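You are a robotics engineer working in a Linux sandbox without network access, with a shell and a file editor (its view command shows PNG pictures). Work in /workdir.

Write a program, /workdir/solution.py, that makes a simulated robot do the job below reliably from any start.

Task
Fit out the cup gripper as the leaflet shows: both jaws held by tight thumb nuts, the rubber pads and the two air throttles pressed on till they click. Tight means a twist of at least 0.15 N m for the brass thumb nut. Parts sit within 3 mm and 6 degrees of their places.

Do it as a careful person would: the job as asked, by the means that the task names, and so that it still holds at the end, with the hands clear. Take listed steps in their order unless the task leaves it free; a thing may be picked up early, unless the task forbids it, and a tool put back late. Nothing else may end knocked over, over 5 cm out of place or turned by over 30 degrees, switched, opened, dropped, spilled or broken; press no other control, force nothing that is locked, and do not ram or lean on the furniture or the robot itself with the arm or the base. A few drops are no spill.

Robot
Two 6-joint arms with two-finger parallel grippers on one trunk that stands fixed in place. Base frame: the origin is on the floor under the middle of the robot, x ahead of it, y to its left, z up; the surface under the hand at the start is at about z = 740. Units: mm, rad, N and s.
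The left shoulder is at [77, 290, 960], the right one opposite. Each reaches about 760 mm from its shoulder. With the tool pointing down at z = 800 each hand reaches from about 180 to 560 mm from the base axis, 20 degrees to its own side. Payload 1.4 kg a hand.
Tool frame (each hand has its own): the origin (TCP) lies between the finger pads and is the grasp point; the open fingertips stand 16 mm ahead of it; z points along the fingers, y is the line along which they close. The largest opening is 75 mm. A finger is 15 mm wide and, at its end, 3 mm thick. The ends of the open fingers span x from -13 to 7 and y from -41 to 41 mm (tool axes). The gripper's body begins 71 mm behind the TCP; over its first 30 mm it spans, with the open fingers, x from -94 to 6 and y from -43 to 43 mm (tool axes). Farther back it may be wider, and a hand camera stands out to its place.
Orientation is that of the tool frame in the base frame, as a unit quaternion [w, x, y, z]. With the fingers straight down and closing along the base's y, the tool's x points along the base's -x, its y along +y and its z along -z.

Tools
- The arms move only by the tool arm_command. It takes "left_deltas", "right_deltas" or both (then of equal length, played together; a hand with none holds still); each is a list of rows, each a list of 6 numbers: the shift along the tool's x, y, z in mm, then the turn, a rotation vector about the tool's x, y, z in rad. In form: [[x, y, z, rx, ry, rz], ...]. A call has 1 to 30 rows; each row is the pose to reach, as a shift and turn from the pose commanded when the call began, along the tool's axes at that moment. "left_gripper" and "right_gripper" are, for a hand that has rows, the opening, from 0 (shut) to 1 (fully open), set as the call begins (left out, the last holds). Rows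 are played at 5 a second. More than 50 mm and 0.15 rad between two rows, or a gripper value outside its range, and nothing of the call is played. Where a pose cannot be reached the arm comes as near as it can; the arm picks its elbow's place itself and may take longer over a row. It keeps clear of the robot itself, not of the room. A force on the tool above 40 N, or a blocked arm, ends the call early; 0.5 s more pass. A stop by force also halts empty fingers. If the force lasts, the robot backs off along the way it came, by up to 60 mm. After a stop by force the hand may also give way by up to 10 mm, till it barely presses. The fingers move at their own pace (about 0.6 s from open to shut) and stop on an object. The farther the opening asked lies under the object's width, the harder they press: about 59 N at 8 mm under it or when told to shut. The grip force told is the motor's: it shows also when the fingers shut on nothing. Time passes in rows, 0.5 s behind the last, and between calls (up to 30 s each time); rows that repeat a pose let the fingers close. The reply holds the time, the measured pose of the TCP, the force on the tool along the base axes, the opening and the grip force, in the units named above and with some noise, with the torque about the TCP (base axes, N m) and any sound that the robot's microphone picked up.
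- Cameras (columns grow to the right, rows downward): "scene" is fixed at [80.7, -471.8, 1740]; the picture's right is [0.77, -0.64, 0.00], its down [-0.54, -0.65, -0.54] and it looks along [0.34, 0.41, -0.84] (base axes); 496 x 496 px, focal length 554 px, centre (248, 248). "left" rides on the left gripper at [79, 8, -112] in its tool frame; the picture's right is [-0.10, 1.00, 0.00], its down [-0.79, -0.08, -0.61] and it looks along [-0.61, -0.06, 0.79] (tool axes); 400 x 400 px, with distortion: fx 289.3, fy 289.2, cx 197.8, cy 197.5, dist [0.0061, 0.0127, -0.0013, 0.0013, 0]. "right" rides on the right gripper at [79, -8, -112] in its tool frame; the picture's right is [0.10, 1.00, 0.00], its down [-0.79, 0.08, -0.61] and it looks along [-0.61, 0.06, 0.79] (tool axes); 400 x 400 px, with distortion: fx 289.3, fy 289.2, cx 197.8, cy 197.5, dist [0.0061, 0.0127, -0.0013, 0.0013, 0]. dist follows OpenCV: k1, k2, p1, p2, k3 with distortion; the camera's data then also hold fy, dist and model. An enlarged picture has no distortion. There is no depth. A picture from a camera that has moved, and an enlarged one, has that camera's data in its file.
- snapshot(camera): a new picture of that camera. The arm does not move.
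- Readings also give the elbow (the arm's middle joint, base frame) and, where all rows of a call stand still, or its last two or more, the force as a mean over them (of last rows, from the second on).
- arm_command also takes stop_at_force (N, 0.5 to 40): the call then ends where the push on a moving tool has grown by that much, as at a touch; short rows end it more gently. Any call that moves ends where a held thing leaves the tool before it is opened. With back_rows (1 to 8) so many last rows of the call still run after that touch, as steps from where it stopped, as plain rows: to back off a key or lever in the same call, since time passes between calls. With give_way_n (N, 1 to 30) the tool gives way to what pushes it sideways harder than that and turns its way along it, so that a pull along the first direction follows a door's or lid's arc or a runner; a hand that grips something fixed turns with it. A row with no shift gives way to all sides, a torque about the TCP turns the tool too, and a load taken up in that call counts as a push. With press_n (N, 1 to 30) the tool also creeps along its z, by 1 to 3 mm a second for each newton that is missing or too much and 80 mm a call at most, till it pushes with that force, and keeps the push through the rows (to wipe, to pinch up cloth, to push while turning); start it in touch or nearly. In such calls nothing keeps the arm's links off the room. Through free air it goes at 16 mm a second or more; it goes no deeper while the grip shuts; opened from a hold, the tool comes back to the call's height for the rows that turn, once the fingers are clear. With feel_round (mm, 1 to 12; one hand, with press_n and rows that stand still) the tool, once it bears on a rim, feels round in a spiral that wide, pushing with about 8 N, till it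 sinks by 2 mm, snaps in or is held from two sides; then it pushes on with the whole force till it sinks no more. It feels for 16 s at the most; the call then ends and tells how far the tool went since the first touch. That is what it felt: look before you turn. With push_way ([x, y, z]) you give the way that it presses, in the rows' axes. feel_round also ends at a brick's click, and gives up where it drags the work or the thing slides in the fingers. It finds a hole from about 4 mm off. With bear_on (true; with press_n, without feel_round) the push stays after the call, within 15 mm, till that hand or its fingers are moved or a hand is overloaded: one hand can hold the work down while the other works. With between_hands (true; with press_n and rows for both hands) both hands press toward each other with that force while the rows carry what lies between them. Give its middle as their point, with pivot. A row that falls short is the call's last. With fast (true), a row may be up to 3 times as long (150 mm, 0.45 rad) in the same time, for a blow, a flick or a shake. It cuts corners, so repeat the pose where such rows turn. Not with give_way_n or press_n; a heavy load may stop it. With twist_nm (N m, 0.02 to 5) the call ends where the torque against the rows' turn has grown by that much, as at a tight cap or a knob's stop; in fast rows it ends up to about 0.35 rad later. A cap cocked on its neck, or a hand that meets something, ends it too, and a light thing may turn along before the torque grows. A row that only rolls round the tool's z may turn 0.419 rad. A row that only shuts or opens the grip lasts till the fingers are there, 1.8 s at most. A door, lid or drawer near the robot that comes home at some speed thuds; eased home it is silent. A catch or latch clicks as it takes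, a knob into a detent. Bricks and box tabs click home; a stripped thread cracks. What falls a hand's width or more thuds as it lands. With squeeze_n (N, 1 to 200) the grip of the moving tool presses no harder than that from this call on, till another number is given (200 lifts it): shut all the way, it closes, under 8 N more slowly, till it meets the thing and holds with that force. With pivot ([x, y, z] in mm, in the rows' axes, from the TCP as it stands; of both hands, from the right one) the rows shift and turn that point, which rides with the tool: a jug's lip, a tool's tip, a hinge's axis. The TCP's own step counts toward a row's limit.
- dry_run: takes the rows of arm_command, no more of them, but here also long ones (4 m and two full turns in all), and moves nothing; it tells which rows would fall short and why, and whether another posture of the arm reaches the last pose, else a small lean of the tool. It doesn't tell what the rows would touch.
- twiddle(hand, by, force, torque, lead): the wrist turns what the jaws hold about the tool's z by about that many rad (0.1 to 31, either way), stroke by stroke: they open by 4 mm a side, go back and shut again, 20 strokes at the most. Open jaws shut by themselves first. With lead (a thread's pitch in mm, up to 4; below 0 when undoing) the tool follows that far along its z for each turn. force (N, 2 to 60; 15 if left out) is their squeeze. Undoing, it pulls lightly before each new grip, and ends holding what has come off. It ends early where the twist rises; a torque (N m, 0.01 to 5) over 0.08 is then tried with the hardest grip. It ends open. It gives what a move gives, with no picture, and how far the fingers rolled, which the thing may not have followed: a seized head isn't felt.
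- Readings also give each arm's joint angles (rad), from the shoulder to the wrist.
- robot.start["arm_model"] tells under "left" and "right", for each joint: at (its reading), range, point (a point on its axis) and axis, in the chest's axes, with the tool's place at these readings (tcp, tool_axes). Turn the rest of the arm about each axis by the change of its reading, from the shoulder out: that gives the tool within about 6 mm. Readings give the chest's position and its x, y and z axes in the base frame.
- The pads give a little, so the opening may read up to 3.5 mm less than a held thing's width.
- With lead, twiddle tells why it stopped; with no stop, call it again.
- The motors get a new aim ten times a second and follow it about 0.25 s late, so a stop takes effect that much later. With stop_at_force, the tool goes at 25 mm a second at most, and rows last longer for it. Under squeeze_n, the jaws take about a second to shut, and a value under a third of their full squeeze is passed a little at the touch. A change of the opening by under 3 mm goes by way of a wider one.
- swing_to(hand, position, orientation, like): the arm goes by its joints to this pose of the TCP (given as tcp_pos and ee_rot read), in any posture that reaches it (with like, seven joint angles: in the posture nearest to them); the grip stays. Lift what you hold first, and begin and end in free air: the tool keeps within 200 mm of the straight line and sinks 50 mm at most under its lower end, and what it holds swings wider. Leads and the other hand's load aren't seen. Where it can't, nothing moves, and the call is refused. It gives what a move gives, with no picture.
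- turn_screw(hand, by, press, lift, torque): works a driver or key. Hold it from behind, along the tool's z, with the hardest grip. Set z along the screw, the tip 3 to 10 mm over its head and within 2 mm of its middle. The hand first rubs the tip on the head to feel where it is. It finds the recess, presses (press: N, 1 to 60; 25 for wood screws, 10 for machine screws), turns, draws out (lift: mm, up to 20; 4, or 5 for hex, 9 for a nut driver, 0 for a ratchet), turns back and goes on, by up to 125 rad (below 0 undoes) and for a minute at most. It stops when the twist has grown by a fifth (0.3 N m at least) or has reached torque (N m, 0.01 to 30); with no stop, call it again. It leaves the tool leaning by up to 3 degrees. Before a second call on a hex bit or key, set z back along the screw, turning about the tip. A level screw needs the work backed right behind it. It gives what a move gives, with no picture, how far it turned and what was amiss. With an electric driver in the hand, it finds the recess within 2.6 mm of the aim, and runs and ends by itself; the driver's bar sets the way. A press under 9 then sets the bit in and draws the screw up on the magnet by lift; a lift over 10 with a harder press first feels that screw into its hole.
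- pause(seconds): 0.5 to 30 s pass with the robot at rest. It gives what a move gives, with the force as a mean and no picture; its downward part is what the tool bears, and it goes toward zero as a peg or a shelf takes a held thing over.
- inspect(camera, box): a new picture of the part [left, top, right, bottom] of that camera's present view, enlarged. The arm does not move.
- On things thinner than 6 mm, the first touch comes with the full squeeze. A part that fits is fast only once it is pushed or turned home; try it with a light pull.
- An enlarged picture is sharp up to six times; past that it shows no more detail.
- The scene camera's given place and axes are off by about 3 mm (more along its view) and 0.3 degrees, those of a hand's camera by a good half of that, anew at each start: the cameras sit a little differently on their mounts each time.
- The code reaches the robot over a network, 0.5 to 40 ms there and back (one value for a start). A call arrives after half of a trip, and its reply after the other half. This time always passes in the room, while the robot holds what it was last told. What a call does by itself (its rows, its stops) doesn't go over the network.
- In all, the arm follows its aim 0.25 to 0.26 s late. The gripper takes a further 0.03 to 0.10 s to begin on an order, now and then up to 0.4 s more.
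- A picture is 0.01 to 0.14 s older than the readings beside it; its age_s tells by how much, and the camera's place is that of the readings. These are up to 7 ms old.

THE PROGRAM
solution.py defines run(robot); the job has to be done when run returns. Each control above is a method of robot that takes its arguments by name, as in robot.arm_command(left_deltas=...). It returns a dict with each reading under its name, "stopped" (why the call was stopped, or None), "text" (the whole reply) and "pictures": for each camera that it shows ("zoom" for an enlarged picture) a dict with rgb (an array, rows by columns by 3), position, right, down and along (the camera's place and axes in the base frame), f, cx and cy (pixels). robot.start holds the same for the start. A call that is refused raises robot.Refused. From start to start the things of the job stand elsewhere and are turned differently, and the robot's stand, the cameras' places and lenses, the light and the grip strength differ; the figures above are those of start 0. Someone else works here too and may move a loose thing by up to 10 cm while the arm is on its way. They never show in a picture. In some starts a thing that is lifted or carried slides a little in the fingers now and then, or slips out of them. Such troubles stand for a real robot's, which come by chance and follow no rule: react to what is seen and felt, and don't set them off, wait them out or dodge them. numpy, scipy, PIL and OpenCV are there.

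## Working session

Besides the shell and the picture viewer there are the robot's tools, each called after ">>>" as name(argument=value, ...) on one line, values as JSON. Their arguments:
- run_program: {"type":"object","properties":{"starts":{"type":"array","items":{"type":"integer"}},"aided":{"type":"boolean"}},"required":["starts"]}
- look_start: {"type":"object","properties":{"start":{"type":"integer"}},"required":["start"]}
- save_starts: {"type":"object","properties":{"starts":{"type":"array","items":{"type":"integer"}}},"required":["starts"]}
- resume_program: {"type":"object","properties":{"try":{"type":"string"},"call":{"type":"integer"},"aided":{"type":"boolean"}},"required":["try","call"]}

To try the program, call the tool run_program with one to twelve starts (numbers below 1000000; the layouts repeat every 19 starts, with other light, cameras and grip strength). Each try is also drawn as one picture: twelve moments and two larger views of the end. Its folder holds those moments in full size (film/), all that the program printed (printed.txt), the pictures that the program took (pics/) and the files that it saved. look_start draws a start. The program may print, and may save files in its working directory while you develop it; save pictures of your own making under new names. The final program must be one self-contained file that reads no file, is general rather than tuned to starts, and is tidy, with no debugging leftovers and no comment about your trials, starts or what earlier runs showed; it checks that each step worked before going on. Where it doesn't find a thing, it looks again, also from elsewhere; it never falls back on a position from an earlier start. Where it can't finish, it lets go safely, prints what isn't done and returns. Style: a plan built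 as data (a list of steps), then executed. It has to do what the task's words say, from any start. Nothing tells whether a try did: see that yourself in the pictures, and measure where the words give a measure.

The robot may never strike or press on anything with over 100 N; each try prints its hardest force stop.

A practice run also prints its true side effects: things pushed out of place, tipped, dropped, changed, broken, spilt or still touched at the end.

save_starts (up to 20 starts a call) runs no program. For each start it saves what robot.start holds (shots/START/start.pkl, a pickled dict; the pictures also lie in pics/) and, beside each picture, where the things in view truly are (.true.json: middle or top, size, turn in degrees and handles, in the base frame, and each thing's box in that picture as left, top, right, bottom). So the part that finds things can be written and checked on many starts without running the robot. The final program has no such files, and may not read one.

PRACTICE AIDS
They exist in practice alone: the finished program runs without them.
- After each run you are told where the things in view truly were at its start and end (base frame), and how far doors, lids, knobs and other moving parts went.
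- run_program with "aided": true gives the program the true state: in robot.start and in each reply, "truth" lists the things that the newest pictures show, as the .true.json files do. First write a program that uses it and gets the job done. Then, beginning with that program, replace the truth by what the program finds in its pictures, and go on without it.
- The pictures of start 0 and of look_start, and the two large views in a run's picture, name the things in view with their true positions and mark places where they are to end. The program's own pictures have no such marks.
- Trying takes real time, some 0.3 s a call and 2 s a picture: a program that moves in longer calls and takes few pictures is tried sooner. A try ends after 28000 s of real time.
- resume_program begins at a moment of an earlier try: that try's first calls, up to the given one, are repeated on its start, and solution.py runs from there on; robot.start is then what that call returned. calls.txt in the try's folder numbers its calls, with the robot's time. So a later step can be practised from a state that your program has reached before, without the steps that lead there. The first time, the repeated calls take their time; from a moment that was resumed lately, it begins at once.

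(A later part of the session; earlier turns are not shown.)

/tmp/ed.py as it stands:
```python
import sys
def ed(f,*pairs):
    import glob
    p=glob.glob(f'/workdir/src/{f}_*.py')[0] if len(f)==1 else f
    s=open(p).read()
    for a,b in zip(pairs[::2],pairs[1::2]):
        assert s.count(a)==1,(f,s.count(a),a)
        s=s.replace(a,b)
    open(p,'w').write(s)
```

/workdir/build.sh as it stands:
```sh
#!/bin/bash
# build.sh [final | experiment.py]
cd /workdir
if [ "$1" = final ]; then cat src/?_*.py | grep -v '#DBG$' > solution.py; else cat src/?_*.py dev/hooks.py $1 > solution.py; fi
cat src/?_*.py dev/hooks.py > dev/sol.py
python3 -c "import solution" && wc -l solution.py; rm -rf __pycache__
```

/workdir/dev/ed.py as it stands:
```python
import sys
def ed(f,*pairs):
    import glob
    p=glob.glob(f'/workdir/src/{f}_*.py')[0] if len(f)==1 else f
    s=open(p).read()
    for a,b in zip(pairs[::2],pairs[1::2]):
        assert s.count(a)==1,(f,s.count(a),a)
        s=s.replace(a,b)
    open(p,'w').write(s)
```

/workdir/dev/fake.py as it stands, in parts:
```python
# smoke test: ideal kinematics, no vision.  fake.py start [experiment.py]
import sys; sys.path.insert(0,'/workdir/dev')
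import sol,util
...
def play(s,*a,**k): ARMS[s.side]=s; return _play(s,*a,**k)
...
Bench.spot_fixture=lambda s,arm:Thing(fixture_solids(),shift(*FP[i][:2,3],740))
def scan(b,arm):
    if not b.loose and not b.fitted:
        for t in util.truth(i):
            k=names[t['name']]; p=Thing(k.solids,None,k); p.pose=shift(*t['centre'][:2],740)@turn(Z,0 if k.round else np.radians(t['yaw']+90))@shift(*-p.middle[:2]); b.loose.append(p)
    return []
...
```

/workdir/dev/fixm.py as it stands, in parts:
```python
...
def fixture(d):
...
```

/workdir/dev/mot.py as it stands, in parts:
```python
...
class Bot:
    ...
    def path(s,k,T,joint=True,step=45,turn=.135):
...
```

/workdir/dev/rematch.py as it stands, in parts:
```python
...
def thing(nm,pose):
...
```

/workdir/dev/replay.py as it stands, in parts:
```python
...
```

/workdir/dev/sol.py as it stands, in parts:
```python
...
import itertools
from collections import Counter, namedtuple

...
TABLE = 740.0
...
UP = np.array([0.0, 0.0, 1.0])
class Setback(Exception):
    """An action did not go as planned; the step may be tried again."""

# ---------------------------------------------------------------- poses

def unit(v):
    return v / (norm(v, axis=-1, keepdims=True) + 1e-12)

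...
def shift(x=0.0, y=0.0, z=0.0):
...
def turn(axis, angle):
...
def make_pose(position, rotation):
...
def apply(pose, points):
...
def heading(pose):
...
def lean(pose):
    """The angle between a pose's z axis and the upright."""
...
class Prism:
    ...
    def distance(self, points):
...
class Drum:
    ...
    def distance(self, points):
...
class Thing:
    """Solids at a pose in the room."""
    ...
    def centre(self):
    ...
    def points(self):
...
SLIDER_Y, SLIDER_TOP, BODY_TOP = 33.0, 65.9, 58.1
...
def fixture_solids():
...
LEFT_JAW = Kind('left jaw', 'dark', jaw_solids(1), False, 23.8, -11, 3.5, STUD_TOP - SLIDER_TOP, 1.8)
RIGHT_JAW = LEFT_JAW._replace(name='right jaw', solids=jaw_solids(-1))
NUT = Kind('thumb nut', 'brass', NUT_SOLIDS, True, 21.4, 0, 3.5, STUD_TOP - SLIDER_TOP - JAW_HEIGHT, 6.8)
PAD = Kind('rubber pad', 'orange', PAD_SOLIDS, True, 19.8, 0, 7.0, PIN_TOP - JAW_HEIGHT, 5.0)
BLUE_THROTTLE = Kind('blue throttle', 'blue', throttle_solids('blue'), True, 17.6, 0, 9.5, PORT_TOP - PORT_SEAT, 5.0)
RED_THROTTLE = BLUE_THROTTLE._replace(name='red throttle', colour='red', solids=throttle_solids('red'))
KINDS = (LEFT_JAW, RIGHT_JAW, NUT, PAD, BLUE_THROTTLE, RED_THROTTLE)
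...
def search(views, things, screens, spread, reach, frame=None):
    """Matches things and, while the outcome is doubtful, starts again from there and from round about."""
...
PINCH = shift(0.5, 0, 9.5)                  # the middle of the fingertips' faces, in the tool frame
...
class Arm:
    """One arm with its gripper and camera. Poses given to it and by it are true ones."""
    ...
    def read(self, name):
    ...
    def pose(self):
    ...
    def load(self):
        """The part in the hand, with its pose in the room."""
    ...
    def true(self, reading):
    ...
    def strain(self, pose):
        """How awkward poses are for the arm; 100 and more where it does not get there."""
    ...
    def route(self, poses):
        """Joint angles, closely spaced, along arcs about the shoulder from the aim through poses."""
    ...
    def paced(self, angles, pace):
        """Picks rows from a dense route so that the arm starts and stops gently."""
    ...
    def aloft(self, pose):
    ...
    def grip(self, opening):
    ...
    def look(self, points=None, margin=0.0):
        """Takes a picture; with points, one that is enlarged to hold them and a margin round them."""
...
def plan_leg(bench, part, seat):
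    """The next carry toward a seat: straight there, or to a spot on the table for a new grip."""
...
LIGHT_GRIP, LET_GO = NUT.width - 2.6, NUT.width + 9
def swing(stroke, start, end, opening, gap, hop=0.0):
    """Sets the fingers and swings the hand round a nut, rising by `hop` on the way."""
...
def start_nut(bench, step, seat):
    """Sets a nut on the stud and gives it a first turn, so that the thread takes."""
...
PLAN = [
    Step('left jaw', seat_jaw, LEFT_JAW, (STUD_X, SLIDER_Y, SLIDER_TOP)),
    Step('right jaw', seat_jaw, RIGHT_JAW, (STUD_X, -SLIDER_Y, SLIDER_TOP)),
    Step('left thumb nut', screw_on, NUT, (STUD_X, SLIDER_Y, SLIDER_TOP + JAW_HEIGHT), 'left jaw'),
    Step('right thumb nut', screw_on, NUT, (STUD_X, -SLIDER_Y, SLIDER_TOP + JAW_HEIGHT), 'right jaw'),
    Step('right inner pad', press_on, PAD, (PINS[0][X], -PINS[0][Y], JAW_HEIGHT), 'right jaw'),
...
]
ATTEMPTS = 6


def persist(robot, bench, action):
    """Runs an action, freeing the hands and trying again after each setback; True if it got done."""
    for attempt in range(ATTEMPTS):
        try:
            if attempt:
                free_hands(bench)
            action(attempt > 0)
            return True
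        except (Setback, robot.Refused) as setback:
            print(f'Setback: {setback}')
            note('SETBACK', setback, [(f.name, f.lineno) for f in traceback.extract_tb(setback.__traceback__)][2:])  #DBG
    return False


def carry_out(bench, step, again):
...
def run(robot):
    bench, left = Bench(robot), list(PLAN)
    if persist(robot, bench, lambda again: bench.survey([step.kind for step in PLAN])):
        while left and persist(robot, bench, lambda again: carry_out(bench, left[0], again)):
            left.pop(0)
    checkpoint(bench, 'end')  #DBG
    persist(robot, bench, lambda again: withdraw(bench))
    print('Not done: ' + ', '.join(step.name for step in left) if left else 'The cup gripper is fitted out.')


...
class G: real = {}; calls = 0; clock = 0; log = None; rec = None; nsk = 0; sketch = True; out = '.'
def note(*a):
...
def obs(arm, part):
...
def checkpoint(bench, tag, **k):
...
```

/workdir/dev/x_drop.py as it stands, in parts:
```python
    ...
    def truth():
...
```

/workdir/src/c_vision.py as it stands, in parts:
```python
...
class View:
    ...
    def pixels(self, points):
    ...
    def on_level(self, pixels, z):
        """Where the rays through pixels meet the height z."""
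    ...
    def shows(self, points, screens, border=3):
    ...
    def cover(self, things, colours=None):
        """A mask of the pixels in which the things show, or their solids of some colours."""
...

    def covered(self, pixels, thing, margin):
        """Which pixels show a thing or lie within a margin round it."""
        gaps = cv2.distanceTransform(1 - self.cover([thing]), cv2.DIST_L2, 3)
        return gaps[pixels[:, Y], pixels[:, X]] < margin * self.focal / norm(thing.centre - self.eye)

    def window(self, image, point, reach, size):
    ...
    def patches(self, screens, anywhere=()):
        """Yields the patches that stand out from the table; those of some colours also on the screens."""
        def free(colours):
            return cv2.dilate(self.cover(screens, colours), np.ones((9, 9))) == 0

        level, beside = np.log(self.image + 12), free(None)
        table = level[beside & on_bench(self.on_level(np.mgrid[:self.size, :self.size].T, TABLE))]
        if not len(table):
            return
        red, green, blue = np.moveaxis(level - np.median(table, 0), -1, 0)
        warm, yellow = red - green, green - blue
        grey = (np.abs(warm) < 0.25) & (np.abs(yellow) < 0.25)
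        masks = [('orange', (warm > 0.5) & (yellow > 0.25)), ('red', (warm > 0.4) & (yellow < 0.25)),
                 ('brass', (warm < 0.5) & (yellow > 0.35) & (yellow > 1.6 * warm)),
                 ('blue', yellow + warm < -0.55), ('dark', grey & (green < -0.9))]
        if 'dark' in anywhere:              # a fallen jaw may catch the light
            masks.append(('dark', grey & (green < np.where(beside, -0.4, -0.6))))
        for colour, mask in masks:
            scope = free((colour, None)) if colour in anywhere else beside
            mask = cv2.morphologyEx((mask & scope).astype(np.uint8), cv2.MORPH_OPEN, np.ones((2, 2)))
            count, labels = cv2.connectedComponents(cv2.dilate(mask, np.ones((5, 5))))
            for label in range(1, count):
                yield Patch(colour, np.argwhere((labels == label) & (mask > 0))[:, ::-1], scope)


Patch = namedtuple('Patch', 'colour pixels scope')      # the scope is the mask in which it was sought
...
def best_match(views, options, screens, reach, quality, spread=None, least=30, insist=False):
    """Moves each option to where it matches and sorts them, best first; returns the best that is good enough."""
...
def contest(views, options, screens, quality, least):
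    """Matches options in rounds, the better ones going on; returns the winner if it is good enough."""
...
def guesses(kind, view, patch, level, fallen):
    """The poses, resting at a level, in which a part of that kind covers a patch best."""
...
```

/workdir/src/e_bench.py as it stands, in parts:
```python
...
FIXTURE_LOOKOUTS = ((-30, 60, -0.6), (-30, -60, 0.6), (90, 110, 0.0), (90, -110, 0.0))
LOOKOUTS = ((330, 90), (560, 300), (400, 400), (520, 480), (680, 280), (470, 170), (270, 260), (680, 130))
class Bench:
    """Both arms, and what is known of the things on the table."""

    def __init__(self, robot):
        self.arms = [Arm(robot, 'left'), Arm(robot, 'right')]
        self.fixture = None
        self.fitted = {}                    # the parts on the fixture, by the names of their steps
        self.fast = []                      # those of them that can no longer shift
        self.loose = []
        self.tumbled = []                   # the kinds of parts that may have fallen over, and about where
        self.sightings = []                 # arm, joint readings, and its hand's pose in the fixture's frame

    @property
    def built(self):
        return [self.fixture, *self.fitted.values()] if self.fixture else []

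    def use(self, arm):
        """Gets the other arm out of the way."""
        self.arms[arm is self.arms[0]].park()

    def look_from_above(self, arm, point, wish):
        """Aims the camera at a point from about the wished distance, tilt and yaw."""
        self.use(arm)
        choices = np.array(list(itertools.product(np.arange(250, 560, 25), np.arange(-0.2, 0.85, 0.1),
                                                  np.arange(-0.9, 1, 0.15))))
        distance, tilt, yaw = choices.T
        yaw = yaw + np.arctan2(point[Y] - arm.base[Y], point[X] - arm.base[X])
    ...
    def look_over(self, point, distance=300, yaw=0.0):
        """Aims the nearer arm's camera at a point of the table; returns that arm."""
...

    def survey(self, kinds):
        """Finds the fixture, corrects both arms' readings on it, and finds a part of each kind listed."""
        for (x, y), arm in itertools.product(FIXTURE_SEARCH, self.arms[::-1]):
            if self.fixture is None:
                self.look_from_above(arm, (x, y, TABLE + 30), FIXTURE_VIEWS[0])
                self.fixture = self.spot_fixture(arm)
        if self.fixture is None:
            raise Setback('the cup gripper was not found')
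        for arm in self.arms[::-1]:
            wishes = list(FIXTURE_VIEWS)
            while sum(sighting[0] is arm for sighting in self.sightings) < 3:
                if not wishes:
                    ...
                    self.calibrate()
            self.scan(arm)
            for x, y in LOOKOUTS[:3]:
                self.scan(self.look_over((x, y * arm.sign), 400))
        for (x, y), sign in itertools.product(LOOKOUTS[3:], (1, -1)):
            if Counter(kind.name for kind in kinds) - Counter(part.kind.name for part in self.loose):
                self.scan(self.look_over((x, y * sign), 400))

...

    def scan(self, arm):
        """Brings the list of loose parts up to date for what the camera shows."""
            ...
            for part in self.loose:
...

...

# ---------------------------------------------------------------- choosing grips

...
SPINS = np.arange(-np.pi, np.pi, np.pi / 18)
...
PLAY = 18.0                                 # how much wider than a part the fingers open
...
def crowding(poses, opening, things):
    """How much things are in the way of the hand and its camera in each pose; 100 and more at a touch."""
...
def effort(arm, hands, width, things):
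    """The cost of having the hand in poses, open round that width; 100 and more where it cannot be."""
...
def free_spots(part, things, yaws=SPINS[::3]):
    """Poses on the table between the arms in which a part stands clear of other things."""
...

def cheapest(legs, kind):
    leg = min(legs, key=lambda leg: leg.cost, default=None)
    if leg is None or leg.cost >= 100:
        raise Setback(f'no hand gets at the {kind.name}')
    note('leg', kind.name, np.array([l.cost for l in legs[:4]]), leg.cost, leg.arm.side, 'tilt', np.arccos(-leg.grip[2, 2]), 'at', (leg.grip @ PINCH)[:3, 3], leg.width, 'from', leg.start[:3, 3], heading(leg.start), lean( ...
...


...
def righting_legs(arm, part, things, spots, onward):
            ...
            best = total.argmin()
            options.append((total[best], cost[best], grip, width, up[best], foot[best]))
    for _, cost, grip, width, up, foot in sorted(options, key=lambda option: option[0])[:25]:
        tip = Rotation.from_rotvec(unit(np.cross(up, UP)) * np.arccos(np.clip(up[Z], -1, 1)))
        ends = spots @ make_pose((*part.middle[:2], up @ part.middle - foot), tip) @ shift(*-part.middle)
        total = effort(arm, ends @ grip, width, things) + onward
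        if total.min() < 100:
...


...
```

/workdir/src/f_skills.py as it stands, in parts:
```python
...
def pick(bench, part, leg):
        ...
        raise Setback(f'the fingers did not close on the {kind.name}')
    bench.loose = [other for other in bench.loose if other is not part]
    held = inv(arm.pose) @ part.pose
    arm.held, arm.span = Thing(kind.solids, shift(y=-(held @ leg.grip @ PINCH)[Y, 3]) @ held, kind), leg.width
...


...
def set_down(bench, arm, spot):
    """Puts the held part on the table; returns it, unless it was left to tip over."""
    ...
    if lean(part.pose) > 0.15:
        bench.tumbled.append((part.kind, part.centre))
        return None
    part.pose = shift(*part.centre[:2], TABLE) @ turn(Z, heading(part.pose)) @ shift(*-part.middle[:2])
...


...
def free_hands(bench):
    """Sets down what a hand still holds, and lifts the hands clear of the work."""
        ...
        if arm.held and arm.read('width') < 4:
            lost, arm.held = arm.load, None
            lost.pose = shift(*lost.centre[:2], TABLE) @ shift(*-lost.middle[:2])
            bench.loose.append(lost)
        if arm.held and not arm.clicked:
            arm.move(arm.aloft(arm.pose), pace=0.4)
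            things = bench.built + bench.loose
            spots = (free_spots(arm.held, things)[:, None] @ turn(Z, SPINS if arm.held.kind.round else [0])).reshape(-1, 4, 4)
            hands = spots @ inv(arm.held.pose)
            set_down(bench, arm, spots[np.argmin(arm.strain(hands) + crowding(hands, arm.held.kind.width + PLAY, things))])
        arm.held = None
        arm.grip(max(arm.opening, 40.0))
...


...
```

```bash
cd /workdir/dev && cat > /tmp/e4.py <<'EOF'
import sys; sys.path.insert(0,'/workdir/dev')
from ed import ed
s = open('/workdir/src/e_bench.py').read()
a, b = s.index('    def scan(self, arm):'), s.index('# ---------------------------------------------------------------- choosing grips')
s = s[:a] + '''    def scan(self, arm, untouched=False):
        """Brings the list of loose parts up to date for what the camera shows."""
        view, screens = arm.look(), [arm.hand, *self.built]
        patches = list(view.patches(screens, [kind.colour for kind in self.missing if not untouched]))
        for part in list(self.loose):
            if view.shows(part.points, screens, 15).all() and not any(
                    view.covered(patch, [part]).sum() > 30 for patch in patches):
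                note('gone', part.kind.name, part.centre)  #DBG
                self.lose(part)
        for patch in patches:
            patch = patch._replace(pixels=patch.pixels[~view.covered(patch, self.loose)])
            fallen = not untouched and any(kind.colour == patch.colour for kind in self.missing)
            if len(patch.pixels) > 30 and (part := self.recognise(arm, view, patch, fallen)):
                self.loose = [part] + [other for other in self.loose if other.kind is not part.kind
                                       or norm(other.centre - part.centre) > 0.8 * part.radius]
                note('found', part.kind.name, part.centre, heading(part.pose), 'lean', lean(part.pose)); obs(arm, part)  #DBG

    def recognise(self, arm, view, patch, fallen):
        """The part that shows as a patch, if there is one."""
        screens, levels = [arm.hand, *self.built], [TABLE]
        if fallen and self.fixture.distance(view.on_level(patch.pixels, TABLE + SLIDER_TOP)).min() < 15:
            levels.append(TABLE + BODY_TOP)
        options = [option for kind in KINDS if kind.colour == patch.colour
                   for level in levels for option in guesses(kind, view, patch, level, fallen)]
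        if not best_match([view], options, screens, 8, 0.45):
            return None
        closer = arm.look(np.vstack([option.points for option in options[:2]]), 15)
        part = contest([closer], options, screens, *((0.6, 30) if options[0].kind.round else (0.76, 90)))
        if part is None:
            return None
        gap = min(part.points[:, Z].min() - TABLE, *(thing.distance(part.points).min() for thing in self.built))
        if abs(gap) >= 14: note('implausible', part.kind.name, part.centre, gap)  #DBG
        return part if abs(gap) < 14 else None

    def lose(self, part):
        """Notes that a part has to be sought anew."""
        self.loose = [other for other in self.loose if other is not part]
        self.last_seen[part.kind.name] = part.centre

    def locate(self, arm, part, margin, quality):
        """Measures a loose part anew; False if it is no longer there."""
        screens = [arm.hand, *self.built, *(other for other in self.loose if other is not part)]
        view = arm.look(part.points, margin)
        seen = best_match([view], [Thing(part.solids, part.pose)], screens, 7, quality, insist=True)
        part.pose = (seen or part).pose
        return seen is not None

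    def find(self, kind):
        """Returns a loose part of that kind that has just been seen where it was seen before."""
        hint = self.last_seen.get(kind.name, self.fixture.centre)[:2]
        lookouts = [(hint, 350), *(((x, y * sign), 400) for x, y in LOOKOUTS for sign in (1, -1))]
        lookouts += [(apply(self.fixture.pose, (x, y, 0))[:2], 300, yaw) for x, y, yaw in FIXTURE_LOOKOUTS]
        lookouts.sort(key=lambda lookout: norm(hint - lookout[0]))
        for _ in range(len(lookouts) + 6):
            known = [part for part in self.loose if part.kind is kind]
            if known:
                part = min(known, key=lambda part: norm(part.centre - self.fixture.centre))
                arm = self.look_over(part.centre)
                if not self.locate(arm, part, 20, 0.6):
                    self.lose(part)
                self.scan(arm)
                if part in self.loose:
                    return part
            elif lookouts:
                self.scan(self.look_over(*lookouts.pop(0)))
        raise DeadEnd(f'no {kind.name} was found')


''' + s[b:]
open('/workdir/src/e_bench.py','w').write(s)
ed('e', '''    def __init__(self, robot):
        self.arms''', '''    def __init__(self, robot, plan):
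        self.plan = plan
        self.arms''',
'''        self.tumbled = []                   # the kinds of parts that may have fallen over, and about where
''', '''        self.last_seen = {}                 # where a part of each kind last went missing
''',
'''    def use(self, arm):''', '''    @property
    def missing(self):
        """The kinds of which more parts are still to be fitted than are known to lie about."""
        needed = [step.kind for step in self.plan if step.name not in self.fitted]
        return [kind for kind in KINDS if needed.count(kind) > sum(part.kind is kind for part in self.loose)]

    def use(self, arm):''',
'''    def survey(self, kinds):
        """Finds the fixture, corrects both arms' readings on it, and finds a part of each kind listed."""''',
'''    def survey(self):
        """Finds the fixture, corrects both arms' readings on it, and finds the parts."""''',
'''            self.scan(arm)
            for x, y in LOOKOUTS[:3]:
                self.scan(self.look_over((x, y * arm.sign), 400))
''', '''            self.scan(arm, untouched=True)
            for x, y in LOOKOUTS[:3]:
                self.scan(self.look_over((x, y * arm.sign), 400), untouched=True)
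''',
'''            if Counter(kind.name for kind in kinds) - Counter(part.kind.name for part in self.loose):
                self.scan(self.look_over((x, y * sign), 400))''', '''            if self.missing:
                self.scan(self.look_over((x, y * sign), 400), untouched=True)''',
"raise Setback(f'no hand gets at", "raise DeadEnd(f'no hand gets at")
ed('a', 'from collections import Counter, namedtuple', 'from collections import namedtuple',
'''

# ---------------------------------------------------------------- poses''', '''

class DeadEnd(Setback):
    """A setback that trying again is not likely to get round."""


# ---------------------------------------------------------------- poses''')
ed('c', '''    def covered(self, pixels, thing, margin):
        """Which pixels show a thing or lie within a margin round it."""
        gaps = cv2.distanceTransform(1 - self.cover([thing]), cv2.DIST_L2, 3)
        return gaps[pixels[:, Y], pixels[:, X]] < margin * self.focal / norm(thing.centre - self.eye)
''', '''    def covered(self, patch, parts, margin=10):
        """Which pixels of a patch lie on one of the parts of its colour, or within a margin round it."""
        gaps = cv2.distanceTransform(1 - self.cover(parts, [patch.colour]), cv2.DIST_L2, 3)
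        return gaps[patch.pixels[:, Y], patch.pixels[:, X]] < margin * self.focal / (self.eye[Z] - TABLE)
''',
'''            count, labels = cv2.connectedComponents(cv2.dilate(mask, np.ones((5, 5))))
            for label in range(1, count):
                yield Patch(colour, np.argwhere((labels == label) & (mask > 0))[:, ::-1], scope)
''', '''            labels = mask * cv2.connectedComponents(cv2.dilate(mask, np.ones((5, 5))))[1]
            for label in np.flatnonzero(np.bincount(labels.ravel())[1:] > 30) + 1:
                yield Patch(colour, np.argwhere(labels == label)[:, ::-1], scope)
''')
ed('f', '''        bench.tumbled.append((part.kind, part.centre))
''', '''        bench.lose(part)
''',
'''            lost, arm.held = arm.load, None
            lost.pose = shift(*lost.centre[:2], TABLE) @ shift(*-lost.middle[:2])
            bench.loose.append(lost)
''', '''            bench.lose(arm.load)
            arm.held = None
''',
'''            things = bench.built + bench.loose
            spots = (free_spots(arm.held, things)[:, None] @ turn(Z, SPINS if arm.held.kind.round else [0])).reshape(-1, 4, 4)
            hands = spots @ inv(arm.held.pose)
            set_down(bench, arm, spots[np.argmin(arm.strain(hands) + crowding(hands, arm.held.kind.width + PLAY, things))])
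''', '''            things = bench.built + bench.loose
            up = arm.load.pose[Z, :3] if lean(arm.load.pose) > 0.3 else UP
            spots = free_spots(arm.held, things) @ tipped(arm.held, up)
            set_down(bench, arm, spots[effort(arm, spots @ inv(arm.held.pose), arm.span, things).argmin()])
''',
'''    bench.loose = [other for other in bench.loose if other is not part]
    held =''', '''    bench.loose.remove(part)
    held =''')
ed('e', '''        tip = Rotation.from_rotvec(unit(np.cross(up, UP)) * np.arccos(np.clip(up[Z], -1, 1)))
        ends = spots @ make_pose((*part.middle[:2], up @ part.middle - foot), tip) @ shift(*-part.middle)
''', '''        ends = spots @ tipped(part, up)
''', 'up[best], foot[best]))', 'up[best]))', 'for _, cost, grip, width, up, foot in', 'for _, cost, grip, width, up in',
'''def cheapest(legs, kind):''', '''def tipped(part, up):
    """The pose, on a spot, of a part that is tipped so that a direction in its frame points up."""
    tip = Rotation.from_rotvec(unit(np.cross(up, UP) + 1e-6) * np.arccos(np.clip(up[Z], -1, 1)))
    return make_pose((*part.middle[:2], ((part.middle - part.corners) @ up).max()), tip) @ shift(*-part.middle)


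def cheapest(legs, kind):''')
ed('g', '''ATTEMPTS = 6
''', '''PATIENCE = 9                                # setbacks that a step may have; a dead end counts as three
''',
'''    for attempt in range(ATTEMPTS):
        try:
            if attempt:
                free_hands(bench)
            action(attempt > 0)
            return True
        except (Setback, robot.Refused) as setback:
            print(f'Setback: {setback}')
''', '''    setbacks = 0
    while setbacks < PATIENCE:
        try:
            if setbacks:
                free_hands(bench)
            action(setbacks > 0)
            return True
        except (Setback, robot.Refused) as setback:
            print(f'Setback: {setback}')
            setbacks += 3 if isinstance(setback, DeadEnd) else 1
''',
'Bench(robot), list(PLAN)', 'Bench(robot, PLAN), list(PLAN)', 'bench.survey([step.kind for step in PLAN])', 'bench.survey()')
ed('/workdir/dev/fake.py', 'def scan(b,arm):', 'def scan(b,arm,untouched=0):')
EOF
python3 /tmp/e4.py; cd ..; ./build.sh; sed -n '/^def fetch/,/^def take_bear/p' src/f_skills.py; python3 dev/fake.py 5 & python3 dev/fake.py 3; wait
```

```text
1701 solution.py
def fetch(bench, kind, seat):
    """Gets a part into a hand that can put it on the seat; returns that last leg of its way."""
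    part = None
    for _ in range(8):
        part = part or bench.find(kind)
        leg = plan_leg(bench, part, seat)
        if not leg.final:
            bench.scan(bench.look_over(apply(leg.end, part.middle), 400))
            leg = plan_leg(bench, part, seat)
        if not pick(bench, part, leg):
            part = None
        elif leg.final:
            return leg
        else:
            part = set_down(bench, leg.arm, leg.end)
    raise Setback(f'the {kind.name} could not be picked up')


def take_bearings(bench, arm, point, screens, margin=35):
begin left jaw 37; begin right jaw 61; begin left thumb nut 92; near 195; begin right thumb nut 204; near 310; begin right inner pad 319; begin right outer pad 347; begin left inner pad 369; begin left outer pad 391; begin blue throttle 412; begin red throttle 461; end 488; The cup gripper is fitted out.
ok 334 calls 495 s 110 pictures
begin left jaw 38; begin right jaw 94; begin left thumb nut 150; near 259; begin right thumb nut 268; near 387; begin right inner pad 395; begin right outer pad 422; begin left inner pad 445; begin left outer pad 469; begin blue throttle 493; begin red throttle 543; end 569; The cup gripper is fitted out.
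ok 382 calls 577 s 118 pictures
```

```bash
cd /workdir/dev && sed -i 's/\.lose(/.forget(/; s/def lose(/def forget(/; s/"""Notes that a part has to be sought anew."""/"""Takes a part off the list, noting where it was."""/; s/bench.loose.remove(part)/bench.forget(part)/; s/\[part\]).sum() > 30/[part]).sum() > 12/; s/len(patch.pixels) > 30/len(patch.pixels) > 12/; s/\[1:\] > 30) + 1/[1:] > 12) + 1/' ../src/?_*.py && cd .. && ./build.sh && cat > dev/mc.py <<'EOF'
# mc.py kind attitude n seed
import sys; sys.path.insert(0,'/workdir/dev')
import sol,util,time
from sol import *
G.log=open('/dev/null','w'); G.out='/tmp'; G.sketch=False
FP=pickle.load(open('/workdir/dev/fixposes.pkl','rb'))
names={'left gripper jaw':LEFT_JAW,'right gripper jaw':RIGHT_JAW,'brass thumb nut':NUT,'rubber grip pad':PAD,'blue air throttle':BLUE_THROTTLE,'red air throttle':RED_THROTTLE}
rng=np.random.default_rng(int(sys.argv[4]) if len(sys.argv)>4 else 0)
def rest(p,x,y,R):
    p.pose=R@shift(*-p.middle); p.pose=shift(x,y,740-p.points[:,2].min())@p.pose
def scene(pat):
    i=int(rng.integers(19))
    class R: start=pickle.load(open(f'/workdir/shots/{i}/start.pkl','rb'))
    b=Bench(R,PLAN); b.fixture=Thing(fixture_solids(),shift(*FP[i][:2,3],740))
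    for t in util.truth(i):
        k=names[t['name']]; p=Thing(k.solids,None,k); rest(p,*t['centre'][:2],turn(Z,0 if k.round else np.radians(t['yaw']+90))); b.loose.append(p)
    S=[s for s in PLAN if re.search(pat,s.name)]; st=S[rng.integers(len(S))]
    for s in PLAN:
        seat=(b.fitted[s.jaw] if s.kind is PAD else b.fixture).pose@shift(*s.place); p=next(p for p in b.loose if p.kind is s.kind)
        if s is st: return i,b,p,seat
        b.loose.remove(p); p.pose=seat; b.fitted[s.name]=p
for n in range(int(sys.argv[3])):
    i,b,p,seat=scene(sys.argv[1]); c0=p.centre; oth=b.built+[o for o in b.loose if o is not p]
    while True:
        c=c0+(seat[:3,3]-c0)*rng.uniform(0,.8)+rng.normal(size=3)*50
        R=turn(Z,rng.uniform(-np.pi,np.pi))@turn(X,dict(up=0,side=np.pi/2*rng.choice([1,-1]),down=np.pi)[sys.argv[2]])
        if sys.argv[2]=='down' and not p.kind.round: R=R@turn(Y,-.12)
        rest(p,c[0],c[1],R)
        if min(o.distance(p.points).min() for o in oth)>1 and c[0]>260: break
    log=[]; t0=time.time(); head=f'{i} {p.kind.name[:9]} {c[:2].round()} rel{(c-b.fixture.pose[:3,3])[:2].round()} yaw {heading(p.pose):.1f}'
    for k in range(6):
        try: leg=plan_leg(b,p,seat)
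        except Setback as e: log.append('DEAD'); break
        if leg.final: log.append('ok'); break
        h0,h1=leg.start@leg.grip,leg.end@leg.grip; l=lean(leg.end); p.pose=leg.end
        log.append(f'{leg.arm.side[0]}{leg.cost:.0f} w{leg.width:.0f} x{(leg.grip@PINCH)[0,3]:.0f} t{np.arccos(-h0[2,2]):.1f}/{np.arccos(-h1[2,2]):.1f} b{h0[2,1]:.1f}/{h1[2,1]:.1f} L{l:.2f} h{p.centre[2]-740:.0f} |')
        flat=leg.end@inv(tipped(p,leg.end[2,:3])); c=p.centre
        if l<(.5 if p.kind.round else 1.35): rest(p,c[0],c[1],turn(Z,heading(flat)))
        elif p.kind.round: rest(p,c[0],c[1],turn(Z,np.arctan2(leg.end[1,2],leg.end[0,2]))@turn(Y,np.pi/2))
        else: rest(p,c[0],c[1],turn(Z,heading(leg.end))@turn(X,np.pi/2*np.sign(leg.end[2,1]+1e-9)))
    print(head,*log,f'{time.time()-t0:.0f}s',flush=True)
EOF
python3 dev/mc.py jaw up 25 > /tmp/o1.txt & python3 dev/mc.py jaw side 14; python3 dev/mc.py jaw down 8; wait; cat /tmp/o1.txt
```

```text
1701 solution.py
16 right jaw [639. 151.] rel[ 82. 126.] yaw -0.7 l10 w16 x-118 t0.9/0.9 b0.8/0.1 L0.22 h24 | ok 1s
6 right jaw [675. 228.] rel[115. 210.] yaw 1.8 DEAD 1s
4 right jaw [417. 259.] rel[-138.  139.] yaw 1.9 l11 w14 x-90 t0.1/1.1 b0.0/0.9 L0.53 h24 | ok 1s
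13 left jaw [ 353. -123.] rel[-208. -148.] yaw 0.5 l9 w16 x-118 t1.1/0.6 b0.8/-0.0 L0.21 h27 | ok 1s
5 right jaw [369.  62.] rel[-191.   47.] yaw -2.4 l9 w16 x-118 t1.0/0.7 b-0.8/-0.0 L0.21 h27 | ok 1s
13 right jaw [626. 194.] rel[ 65. 169.] yaw -0.1 l11 w16 x-118 t0.9/1.0 b0.8/0.0 L0.31 h33 | ok 1s
4 right jaw [525. 297.] rel[-30. 176.] yaw 0.4 l10 w14 x-90 t0.2/1.0 b0.0/0.9 L0.52 h28 | ok 1s
4 left jaw [377.  73.] rel[-178.  -48.] yaw 2.0 r9 w16 x-118 t1.0/0.7 b0.8/-0.0 L0.21 h27 | ok 1s
16 right jaw [639. 151.] rel[ 82. 126.] yaw -0.7 l18 w16 x-118 t1.0/0.9 b0.1/-0.4 L1.29 h36 | ok 1s
6 right jaw [675. 228.] rel[115. 210.] yaw 1.8 l24 w16 x-118 t0.8/1.0 b-0.1/-0.8 L1.86 h23 | r11 w14 x-90 t0.2/1.0 b0.0/0.9 L0.52 h28 | ok 2s
4 right jaw [417. 259.] rel[-138.  139.] yaw 1.9 r21 w16 x-59 t0.9/0.9 b-0.1/0.4 L1.31 h56 | ok 1s
13 left jaw [ 353. -123.] rel[-208. -148.] yaw 0.5 l18 w16 x-118 t1.0/0.9 b-0.1/0.4 L1.29 h36 | ok 1s
5 right jaw [369.  62.] rel[-191.   47.] yaw -2.4 l19 w16 x-118 t1.0/0.9 b0.1/-0.4 L1.29 h36 | ok 1s
13 right jaw [626. 194.] rel[ 65. 169.] yaw -0.1 l18 w16 x-118 t1.0/0.9 b0.1/-0.4 L1.29 h36 | ok 1s
4 right jaw [525. 297.] rel[-30. 176.] yaw 0.4 l19 w16 x-118 t0.9/0.9 b0.1/-0.4 L1.38 h36 | r9 w16 x-118 t1.1/0.6 b-0.8/-0.0 L0.21 h27 | ok 2s
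4 left jaw [377.  73.] rel[-178.  -48.] yaw 2.0 r18 w16 x-118 t1.0/0.9 b-0.1/0.4 L1.29 h36 | ok 1s
16 right jaw [639. 151.] rel[ 82. 126.] yaw -0.7 l6 w16 x-118 t0.5/0.5 b0.0/0.0 L0.00 h15 | ok 1s
6 right jaw [675. 228.] rel[115. 210.] yaw 1.8 l8 w16 x-59 t0.7/0.7 b0.0/-0.0 L0.00 h15 | ok 1s
4 right jaw [417. 259.] rel[-138.  139.] yaw 1.9 l8 w24 x-11 t0.0/0.0 b0.0/0.0 L0.00 h15 | ok 1s
13 left jaw [ 353. -123.] rel[-208. -148.] yaw 0.5 ok 0s
5 right jaw [369.  62.] rel[-191.   47.] yaw -2.4 ok 1s
13 right jaw [626. 194.] rel[ 65. 169.] yaw -0.1 ok 0s
4 right jaw [509. -31.] rel[ -46. -152.] yaw 0.6 r9 w24 x-11 t0.5/0.5 b0.0/0.0 L0.00 h15 | ok 1s
12 left jaw [398. -31.] rel[-164.  -94.] yaw -0.6 ok 0s
0 left jaw [ 497. -163.] rel[ -64. -175.] yaw -2.7 r8 w24 x-11 t0.1/0.1 b0.0/0.0 L0.00 h15 | ok 1s
9 left jaw [ 386. -131.] rel[-167. -105.] yaw 1.2 ok 0s
6 right jaw [525. 147.] rel[-35. 129.] yaw 2.7 l9 w24 x-11 t0.1/0.1 b0.0/0.0 L0.00 h15 | ok 1sTraceback (most recent call last):
  File "/workdir/dev/mc.py", line 23, in <module>
    i,b,p,seat=scene(sys.argv[1]); c0=p.centre; oth=b.built+[o for o in b.loose if o is not p]
               ~~~~~^^^^^^^^^^^^^
  File "/workdir/dev/mc.py", line 14, in scene
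    b=Bench(R,PLAN); b.fixture=Thing(fixture_solids(),shift(*FP[i][:2,3],740))
                                                             ~~^^^
KeyError: 2
Traceback (most recent call last):
  File "/workdir/dev/mc.py", line 23, in <module>
    i,b,p,seat=scene(sys.argv[1]); c0=p.centre; oth=b.built+[o for o in b.loose if o is not p]
               ~~~~~^^^^^^^^^^^^^
  File "/workdir/dev/mc.py", line 14, in scene
    b=Bench(R,PLAN); b.fixture=Thing(fixture_solids(),shift(*FP[i][:2,3],740))
                                                             ~~^^^
KeyError: 7
```

```bash
cd /workdir && sed -i 's/i=int(rng.integers(19))/i=int(rng.choice(sorted(FP)))/' dev/mc.py && (python3 dev/mc.py jaw up 60 1 > /tmp/o1.txt; python3 dev/mc.py jaw side 40 1 > /tmp/o3.txt ) & (cd /workdir; sleep 1; python3 dev/mc.py 'nut|pad|thr' side 40 > /tmp/o2.txt; python3 dev/mc.py 'nut|pad' down 10 > /tmp/o4.txt); wait; for f in 1 3 2 4; do echo "== $f: $(grep -c DEAD /tmp/o$f.txt) dead of $(wc -l < /tmp/o$f.txt)"; grep -E "DEAD|\|.*\|.*\|" /tmp/o$f.txt; done; head -14 /tmp/o2.txt; head -6 /tmp/o4.txt
```

```text
== 1: 0 dead of 60
== 3: 0 dead of 40
== 2: 1 dead of 23
6 blue thro [724.  31.] rel[163.  13.] yaw 2.1 DEAD 2s
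== 4: 0 dead of 10
15 rubber pa [651. 222.] rel[ 89. 205.] yaw 2.6 ok 2s
11 red throt [ 577. -203.] rel[  23. -169.] yaw 2.2 r5 w18 x0 t0.9/0.6 b0.0/0.0 L0.00 h18 | ok 2s
10 thumb nut [ 440. -121.] rel[-122. -139.] yaw -1.3 ok 0s
8 rubber pa [408. 145.] rel[-153.  124.] yaw -0.7 ok 2s
9 red throt [ 705. -160.] rel[ 151. -135.] yaw 0.6 r12 w35 x0 t0.8/0.5 b0.0/0.5 L1.05 h16 | ok 4s
6 blue thro [724.  31.] rel[163.  13.] yaw 2.1 DEAD 2s
8 blue thro [ 621. -114.] rel[  60. -136.] yaw -2.2 r11 w35 x0 t0.6/0.5 b0.0/-0.5 L1.05 h16 | ok 4s
9 red throt [ 594. -205.] rel[  40. -179.] yaw -2.6 r8 w18 x0 t0.4/0.9 b0.3/0.0 L0.42 h19 | ok 2s
11 rubber pa [503. 348.] rel[-51. 382.] yaw -0.8 l7 w20 x0 t0.3/0.9 b-0.2/0.0 L0.42 h16 | ok 2s
1 rubber pa [477. 268.] rel[-81. 201.] yaw 2.3 l5 w20 x0 t0.5/0.9 b-0.2/-0.0 L0.21 h15 | ok 2s
18 blue thro [ 643. -271.] rel[  85. -290.] yaw -0.1 r9 w18 x0 t0.4/0.9 b-0.3/0.0 L0.52 h19 | ok 4s
6 thumb nut [ 602. -134.] rel[  42. -152.] yaw -0.4 r3 w21 x0 t0.9/0.6 b0.0/0.0 L0.00 h7 | ok 3s
16 rubber pa [454. 143.] rel[-104.  117.] yaw -3.0 ok 2s
1 blue thro [ 586. -147.] rel[  28. -213.] yaw -2.7 r8 w18 x0 t0.4/0.9 b0.3/0.0 L0.42 h19 | ok 2s
15 rubber pa [400. 205.] rel[-162.  188.] yaw 2.6 r16 w20 x0 t0.9/0.6 b-0.0/-0.0 L1.57 h10 | r6 w20 x0 t0.7/0.6 b0.2/-0.0 L0.21 h15 | ok 5s
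11 rubber pa [412.  75.] rel[-142.  109.] yaw 2.2 r16 w20 x0 t0.9/0.6 b0.0/-0.0 L1.57 h10 | ok 5s
10 thumb nut [ 440. -121.] rel[-122. -139.] yaw -1.3 l17 w21 x0 t0.8/0.6 b-0.0/-0.0 L1.68 h11 | l5 w21 x0 t0.9/0.6 b-0.2/-0.0 L0.10 h8 | ok 5s
8 rubber pa [458. 283.] rel[-102.  262.] yaw -0.7 l16 w20 x0 t0.6/0.9 b0.0/0.0 L1.57 h10 | ok 4s
9 rubber pa [575. 100.] rel[ 21. 125.] yaw 2.4 l16 w20 x0 t0.9/0.6 b0.0/0.0 L1.57 h10 | l6 w20 x0 t0.7/0.6 b-0.2/-0.0 L0.21 h15 | ok 5s
1 rubber pa [500. 270.] rel[-58. 204.] yaw -1.0 l16 w20 x0 t0.9/0.6 b0.0/0.0 L1.57 h10 | l6 w20 x0 t0.7/0.6 b-0.2/-0.0 L0.21 h15 | ok 4sTraceback (most recent call last):
  File "/workdir/dev/mc.py", line 23, in <module>
    i,b,p,seat=scene(sys.argv[1]); c0=p.centre; oth=b.built+[o for o in b.loose if o is not p]
               ~~~~~^^^^^^^^^^^^^
  File "/workdir/dev/mc.py", line 19, in scene
    seat=(b.fitted[s.jaw] if s.kind is PAD else b.fixture).pose@shift(*s.place); p=next(p for p in b.loose if p.kind is s.kind)
                                                                                   ~~~~^^^^^^^^^^^^^^^^^^^^^^^^^^^^^^^^^^^^^^^^
StopIteration
```

```bash
cd /workdir && cat > /tmp/q.py <<'EOF'
import sys,glob; sys.path.insert(0,'/workdir/dev')
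from rematch import *
from collections import defaultdict
for d in sorted(glob.glob('/workdir/runs/0[12]*/matches.pkl')):
    R=defaultdict(list)
    for m in load(d[:-12]):
        if 'look_at_seat' in m['by'] and 'take_bearings' not in m['by']: R[m['views'][-1][0],m['things'][0][0]].append((round(m['m'][1],2),m['m'][2]))
    for k,v in list(R.items())[:3]: print(d.split('/')[-2],k,max(v))
EOF
python3 /tmp/q.py | sed 's/np.float64//'; grep -B6 -A8 SETBACK runs/022_start42/notes.txt | sed -E 's/ +/ /g; s/\[ /[/g' | cut -c1-170 | head -40
```

```text
020_start1 (108, 'right jaw') ((0.32), 243)
020_start1 (256, 'thumb nut') ((0.24), 278)
020_start1 (425, 'rubber pad') ((0.01), 192)
020_start2 (137, 'right jaw') ((0.25), 200)
020_start2 (209, 'right jaw') ((0.23), 210)
020_start2 (281, 'right jaw') ((0.23), 220)
020_start3 (475, 'rubber pad') ((0.03), 190)
020_start3 (523, 'rubber pad') ((0.98), 164)
020_start3 (555, 'rubber pad') ((0.96), 164)
020_start4 (375, 'rubber pad') ((0.96), 156)
020_start4 (400, 'rubber pad') ((0.96), 154)
020_start4 (425, 'rubber pad') ((0.97), 156)
021_start10 (170, 'left jaw') ((0.34), 223)
021_start10 (239, 'left jaw') ((0.33), 221)
021_start10 (416, 'blue throttle') ((0.19), 230)
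021_start11 (264, 'blue throttle') ((0.72), 226)
021_start11 (279, 'blue throttle') ((0.74), 226)
021_start12 (278, 'blue throttle') ((0.23), 224)
021_start12 (316, 'blue throttle') ((0.15), 178)
021_start12 (393, 'red throttle') ((0.16), 218)
021_start13 (302, 'blue throttle') ((0.8), 232)
021_start13 (317, 'blue throttle') ((0.8), 234)
021_start5 (302, 'blue throttle') ((0.75), 230)
021_start5 (317, 'blue throttle') ((0.77), 230)
021_start6 (250, 'thumb nut') ((0.19), 324)
021_start7 (164, 'left jaw') ((0.2), 263)
021_start9 (320, 'blue throttle') ((0.71), 228)
022_start21 (318, 'thumb nut') ((0.86), 324)
022_start22 (103, 'right jaw') ((0.26), 246)
022_start22 (115, 'right jaw') ((0.34), 218)
022_start22 (127, 'right jaw') ((0.37), 224)
022_start26 (327, 'thumb nut') ((0.84), 324)
022_start26 (606, 'blue throttle') ((0.27), 232)
022_start27 (98, 'right jaw') ((0.23), 264)
022_start27 (116, 'right jaw') ((0.24), 259)
022_start27 (128, 'right jaw') ((0.24), 255)
022_start37 (82, 'left jaw') ((0.37), 239)
022_start37 (161, 'left jaw') ((0.37), 248)
022_start37 (231, 'left jaw') ((0.36), 240)
022_start42 (234, 'thumb nut') ((0.81), 326)
022_start42 (251, 'thumb nut') ((0.82), 326)
[220 306s] swing -1.396 [0.09 -0.07 0.05] [-9.9 1.4 0.5] 20.8 13.3 [-1.63 -0.01 0.34 5.4 8.42 7.56]
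[221 309s] swing 0.873 [-0.02 -0.02 -0.04] [-6.3 2.8 -1.1] 30.9 0.0 [1.06 -0.51 2.8 -3.13 2.21 2.78]
[224 310s] bearings 0.88 219 [0.1 0.21 -0.02] [2.06 -0.91 -1. ]
[224 310s] GAP 0.22 jaw [0.2 1.12 -14.27 0.79 1.7 2.09]
[224 310s] CHECKPOINT near
[225 312s] trouble stopped in row 10 (left hand): the held thing left the tool; the commanded pose is now the measured one None [4.9 -1.6 -0.9] [0.2 0.87 0. 1.17 0.61 1.1
[225 312s] SETBACK stopped in row 10 (left hand): the held thing left the tool; the commanded pose is now the measured one [('carry_out', 1440), ('screw_on', 1354), ('tig
[229 317s] CHECKPOINT begin left thumb nut
[234 321s] bearings 0.89 310 [-0.58 -0.85 1.11] [-2.27 -1.94 -3.02]
[234 321s] on seat [-0.51 0.35 0.47 7.62 -9.73 0.31]
[234 321s] stroke left 0.6 0.873 -1.396
[237 325s] bearings 0.95 205 [0.51 -1.48 2.14] [-3.1 -7.29 -1.43]
[241 329s] bearings 0.86 222 [-0.01 1.55 -0.3 ] [1.6 -1.76 2.48]
[241 329s] GAP 0.335 jaw [0.25 1.16 -14.31 0.59 1.69 2.42]
[241 329s] CHECKPOINT near
[242 332s] trouble stopped in row 10 (left hand): the held thing left the tool; the commanded pose is now the measured one None [2.6 -1.1 -0.4] [0.19 0.89 0. 1.14 0.64 1.
[242 332s] SETBACK stopped in row 10 (left hand): the held thing left the tool; the commanded pose is now the measured one [('carry_out', 1440), ('screw_on', 1354), ('tig
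[246 336s] CHECKPOINT begin left thumb nut
[251 340s] bearings 0.89 303 [-0.51 -1.1 0.85] [-1.81 -0.76 -2.52]
[251 340s] on seat [-0.64 0.37 0.56 3.76 -7.52 -0.16]
[251 340s] stroke left 0.6 0.873 -1.396
[254 344s] bearings 0.93 203 [0.91 -1.25 2.05] [-2.38 -8.31 0.37]
[258 348s] bearings 0.85 220 [-0.14 1. 0.33] [-0.25 0.76 -1.36]
[258 348s] GAP 0.308 jaw [0.25 1.12 -14.27 0.88 2.52 3.32]
[258 348s] CHECKPOINT near
```

```bash
cd /workdir/dev && cat > /tmp/e5.py <<'EOF'
import sys; sys.path.insert(0,'/workdir/dev')
from ed import ed
ed('f', '5, 0.6, (1, 1, 3, 0.03', '5, 0.54, (1, 1, 3, 0.03',
'''    """Turns a nut home with a light grip, then on by small steps with a firm one till it is tight."""
    arm, middle = stroke.arm, (stroke.start + stroke.end) / 2
    for _ in range(12):
        swing(stroke, stroke.start, stroke.end, LIGHT_GRIP, 0)
        swing(stroke, stroke.end, middle + 0.25, LET_GO, 0.5, hop=8)
''', '''    """Turns a nut by small steps with a firm grip till it is tight; while it is slack, on with a light one."""
    arm, middle = stroke.arm, (stroke.start + stroke.end) / 2
    for again in range(12):
        swing(stroke, stroke.end if again else stroke.start, middle + 0.25, LET_GO, 0.5, hop=8)
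''',
'''        swing(stroke, spin, stroke.start, LET_GO, 0, hop=8)
''', '''        swing(stroke, spin, stroke.start, LET_GO, 0, hop=8)
        swing(stroke, stroke.start, stroke.end, LIGHT_GRIP, 0)
''',
'''            swing(stroke, stroke.start, stroke.end, LIGHT_GRIP, gap)
            swing(stroke, stroke.end, stroke.start, LET_GO, gap, hop=10)
''', '''            swing(stroke, stroke.start, stroke.end, LIGHT_GRIP, max(gap - 2, 0))
            swing(stroke, stroke.end, stroke.start, LET_GO, max(gap - 2, 0), hop=10)
''')
ed('e', '''        costs = effort(arm, part.pose @ holds, width, [*things, part]) + 0.1 * (part.kind.width - width)
''', '''        costs = effort(arm, part.pose @ holds, width, [*things, part]) + 0.04 * norm(handle[:3, 3] - part.middle)
''')
EOF
python3 /tmp/e5.py; cat > x_slip.py <<'EOF'


def nut_only(bench, step, seat):
    if step.name not in bench.fitted:
        bench.fitted[step.name] = start_nut(bench, step, seat)
    bench.fast += [bench.fitted[step.jaw]]


DROPS = dict(jaw=2)
def experiment(robot):
    rng = np.random.default_rng(int(abs(robot.start['left_force'][0] * 1000 + robot.start['right_force'][1] * 77700 + robot.start['left_tcp_pos'][0] * 10)))
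    bench = Bench(robot, PLAN); todo = [0]; _travel = Arm.travel
    def travel(arm, pose, **k):
        if not (arm.held and todo[0] and lean(arm.load.pose) < .2 and not arm.adrift and rng.random() < .8): return _travel(arm, pose, **k)
        todo[0] -= 1; arm.skew = np.eye(4)
        rows = arm.paced(arm.route([arm.aloft(arm.true(arm.aim)), arm.aloft(pose), pose]), 1.0); n = int(rng.integers(3, max(4, len(rows) - 2)))
        arm.play(rows[:n]); at = arm.load.centre; arm.opening = arm.span + 5
        try: arm.play(rows[n - 1:n + 2])
        except Setback: pass
        arm.grip(0.0)
        T = [t for t in robot.snapshot(camera='scene').get('truth', []) if arm.held.kind.name.split()[-1] in t.get('name', '')]
        note('DROP', arm.held.kind.name, n, len(rows), at.round(), [(t['name'][:4], t['centre'], t['yaw'], t['tilt']) for t in T], 'fixture', bench.fixture.pose[:2, 3].round())
        raise Setback('dropped on purpose')
    Arm.travel = travel
    if persist(robot, bench, lambda again: bench.survey()):
        for step in PLAN:
            if step.name.split()[-1] not in DROPS or 'outer' in step.name or (step.jaw and step.jaw not in bench.fitted): continue
            todo[0] = DROPS[step.name.split()[-1]]
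            if step.kind is NUT: step = step._replace(skill=nut_only)
            if not persist(robot, bench, lambda again: carry_out(bench, step, again)):
                print('FAILED', step.name); persist(robot, bench, lambda again: free_hands(bench))
    checkpoint(bench, 'end')
EOF
cd ..; ./build.sh dev/x_slip.py; python3 dev/fake.py 5 | tail -1
```

```text
1733 solution.py
ok 332 calls 490 s 110 pictures
```

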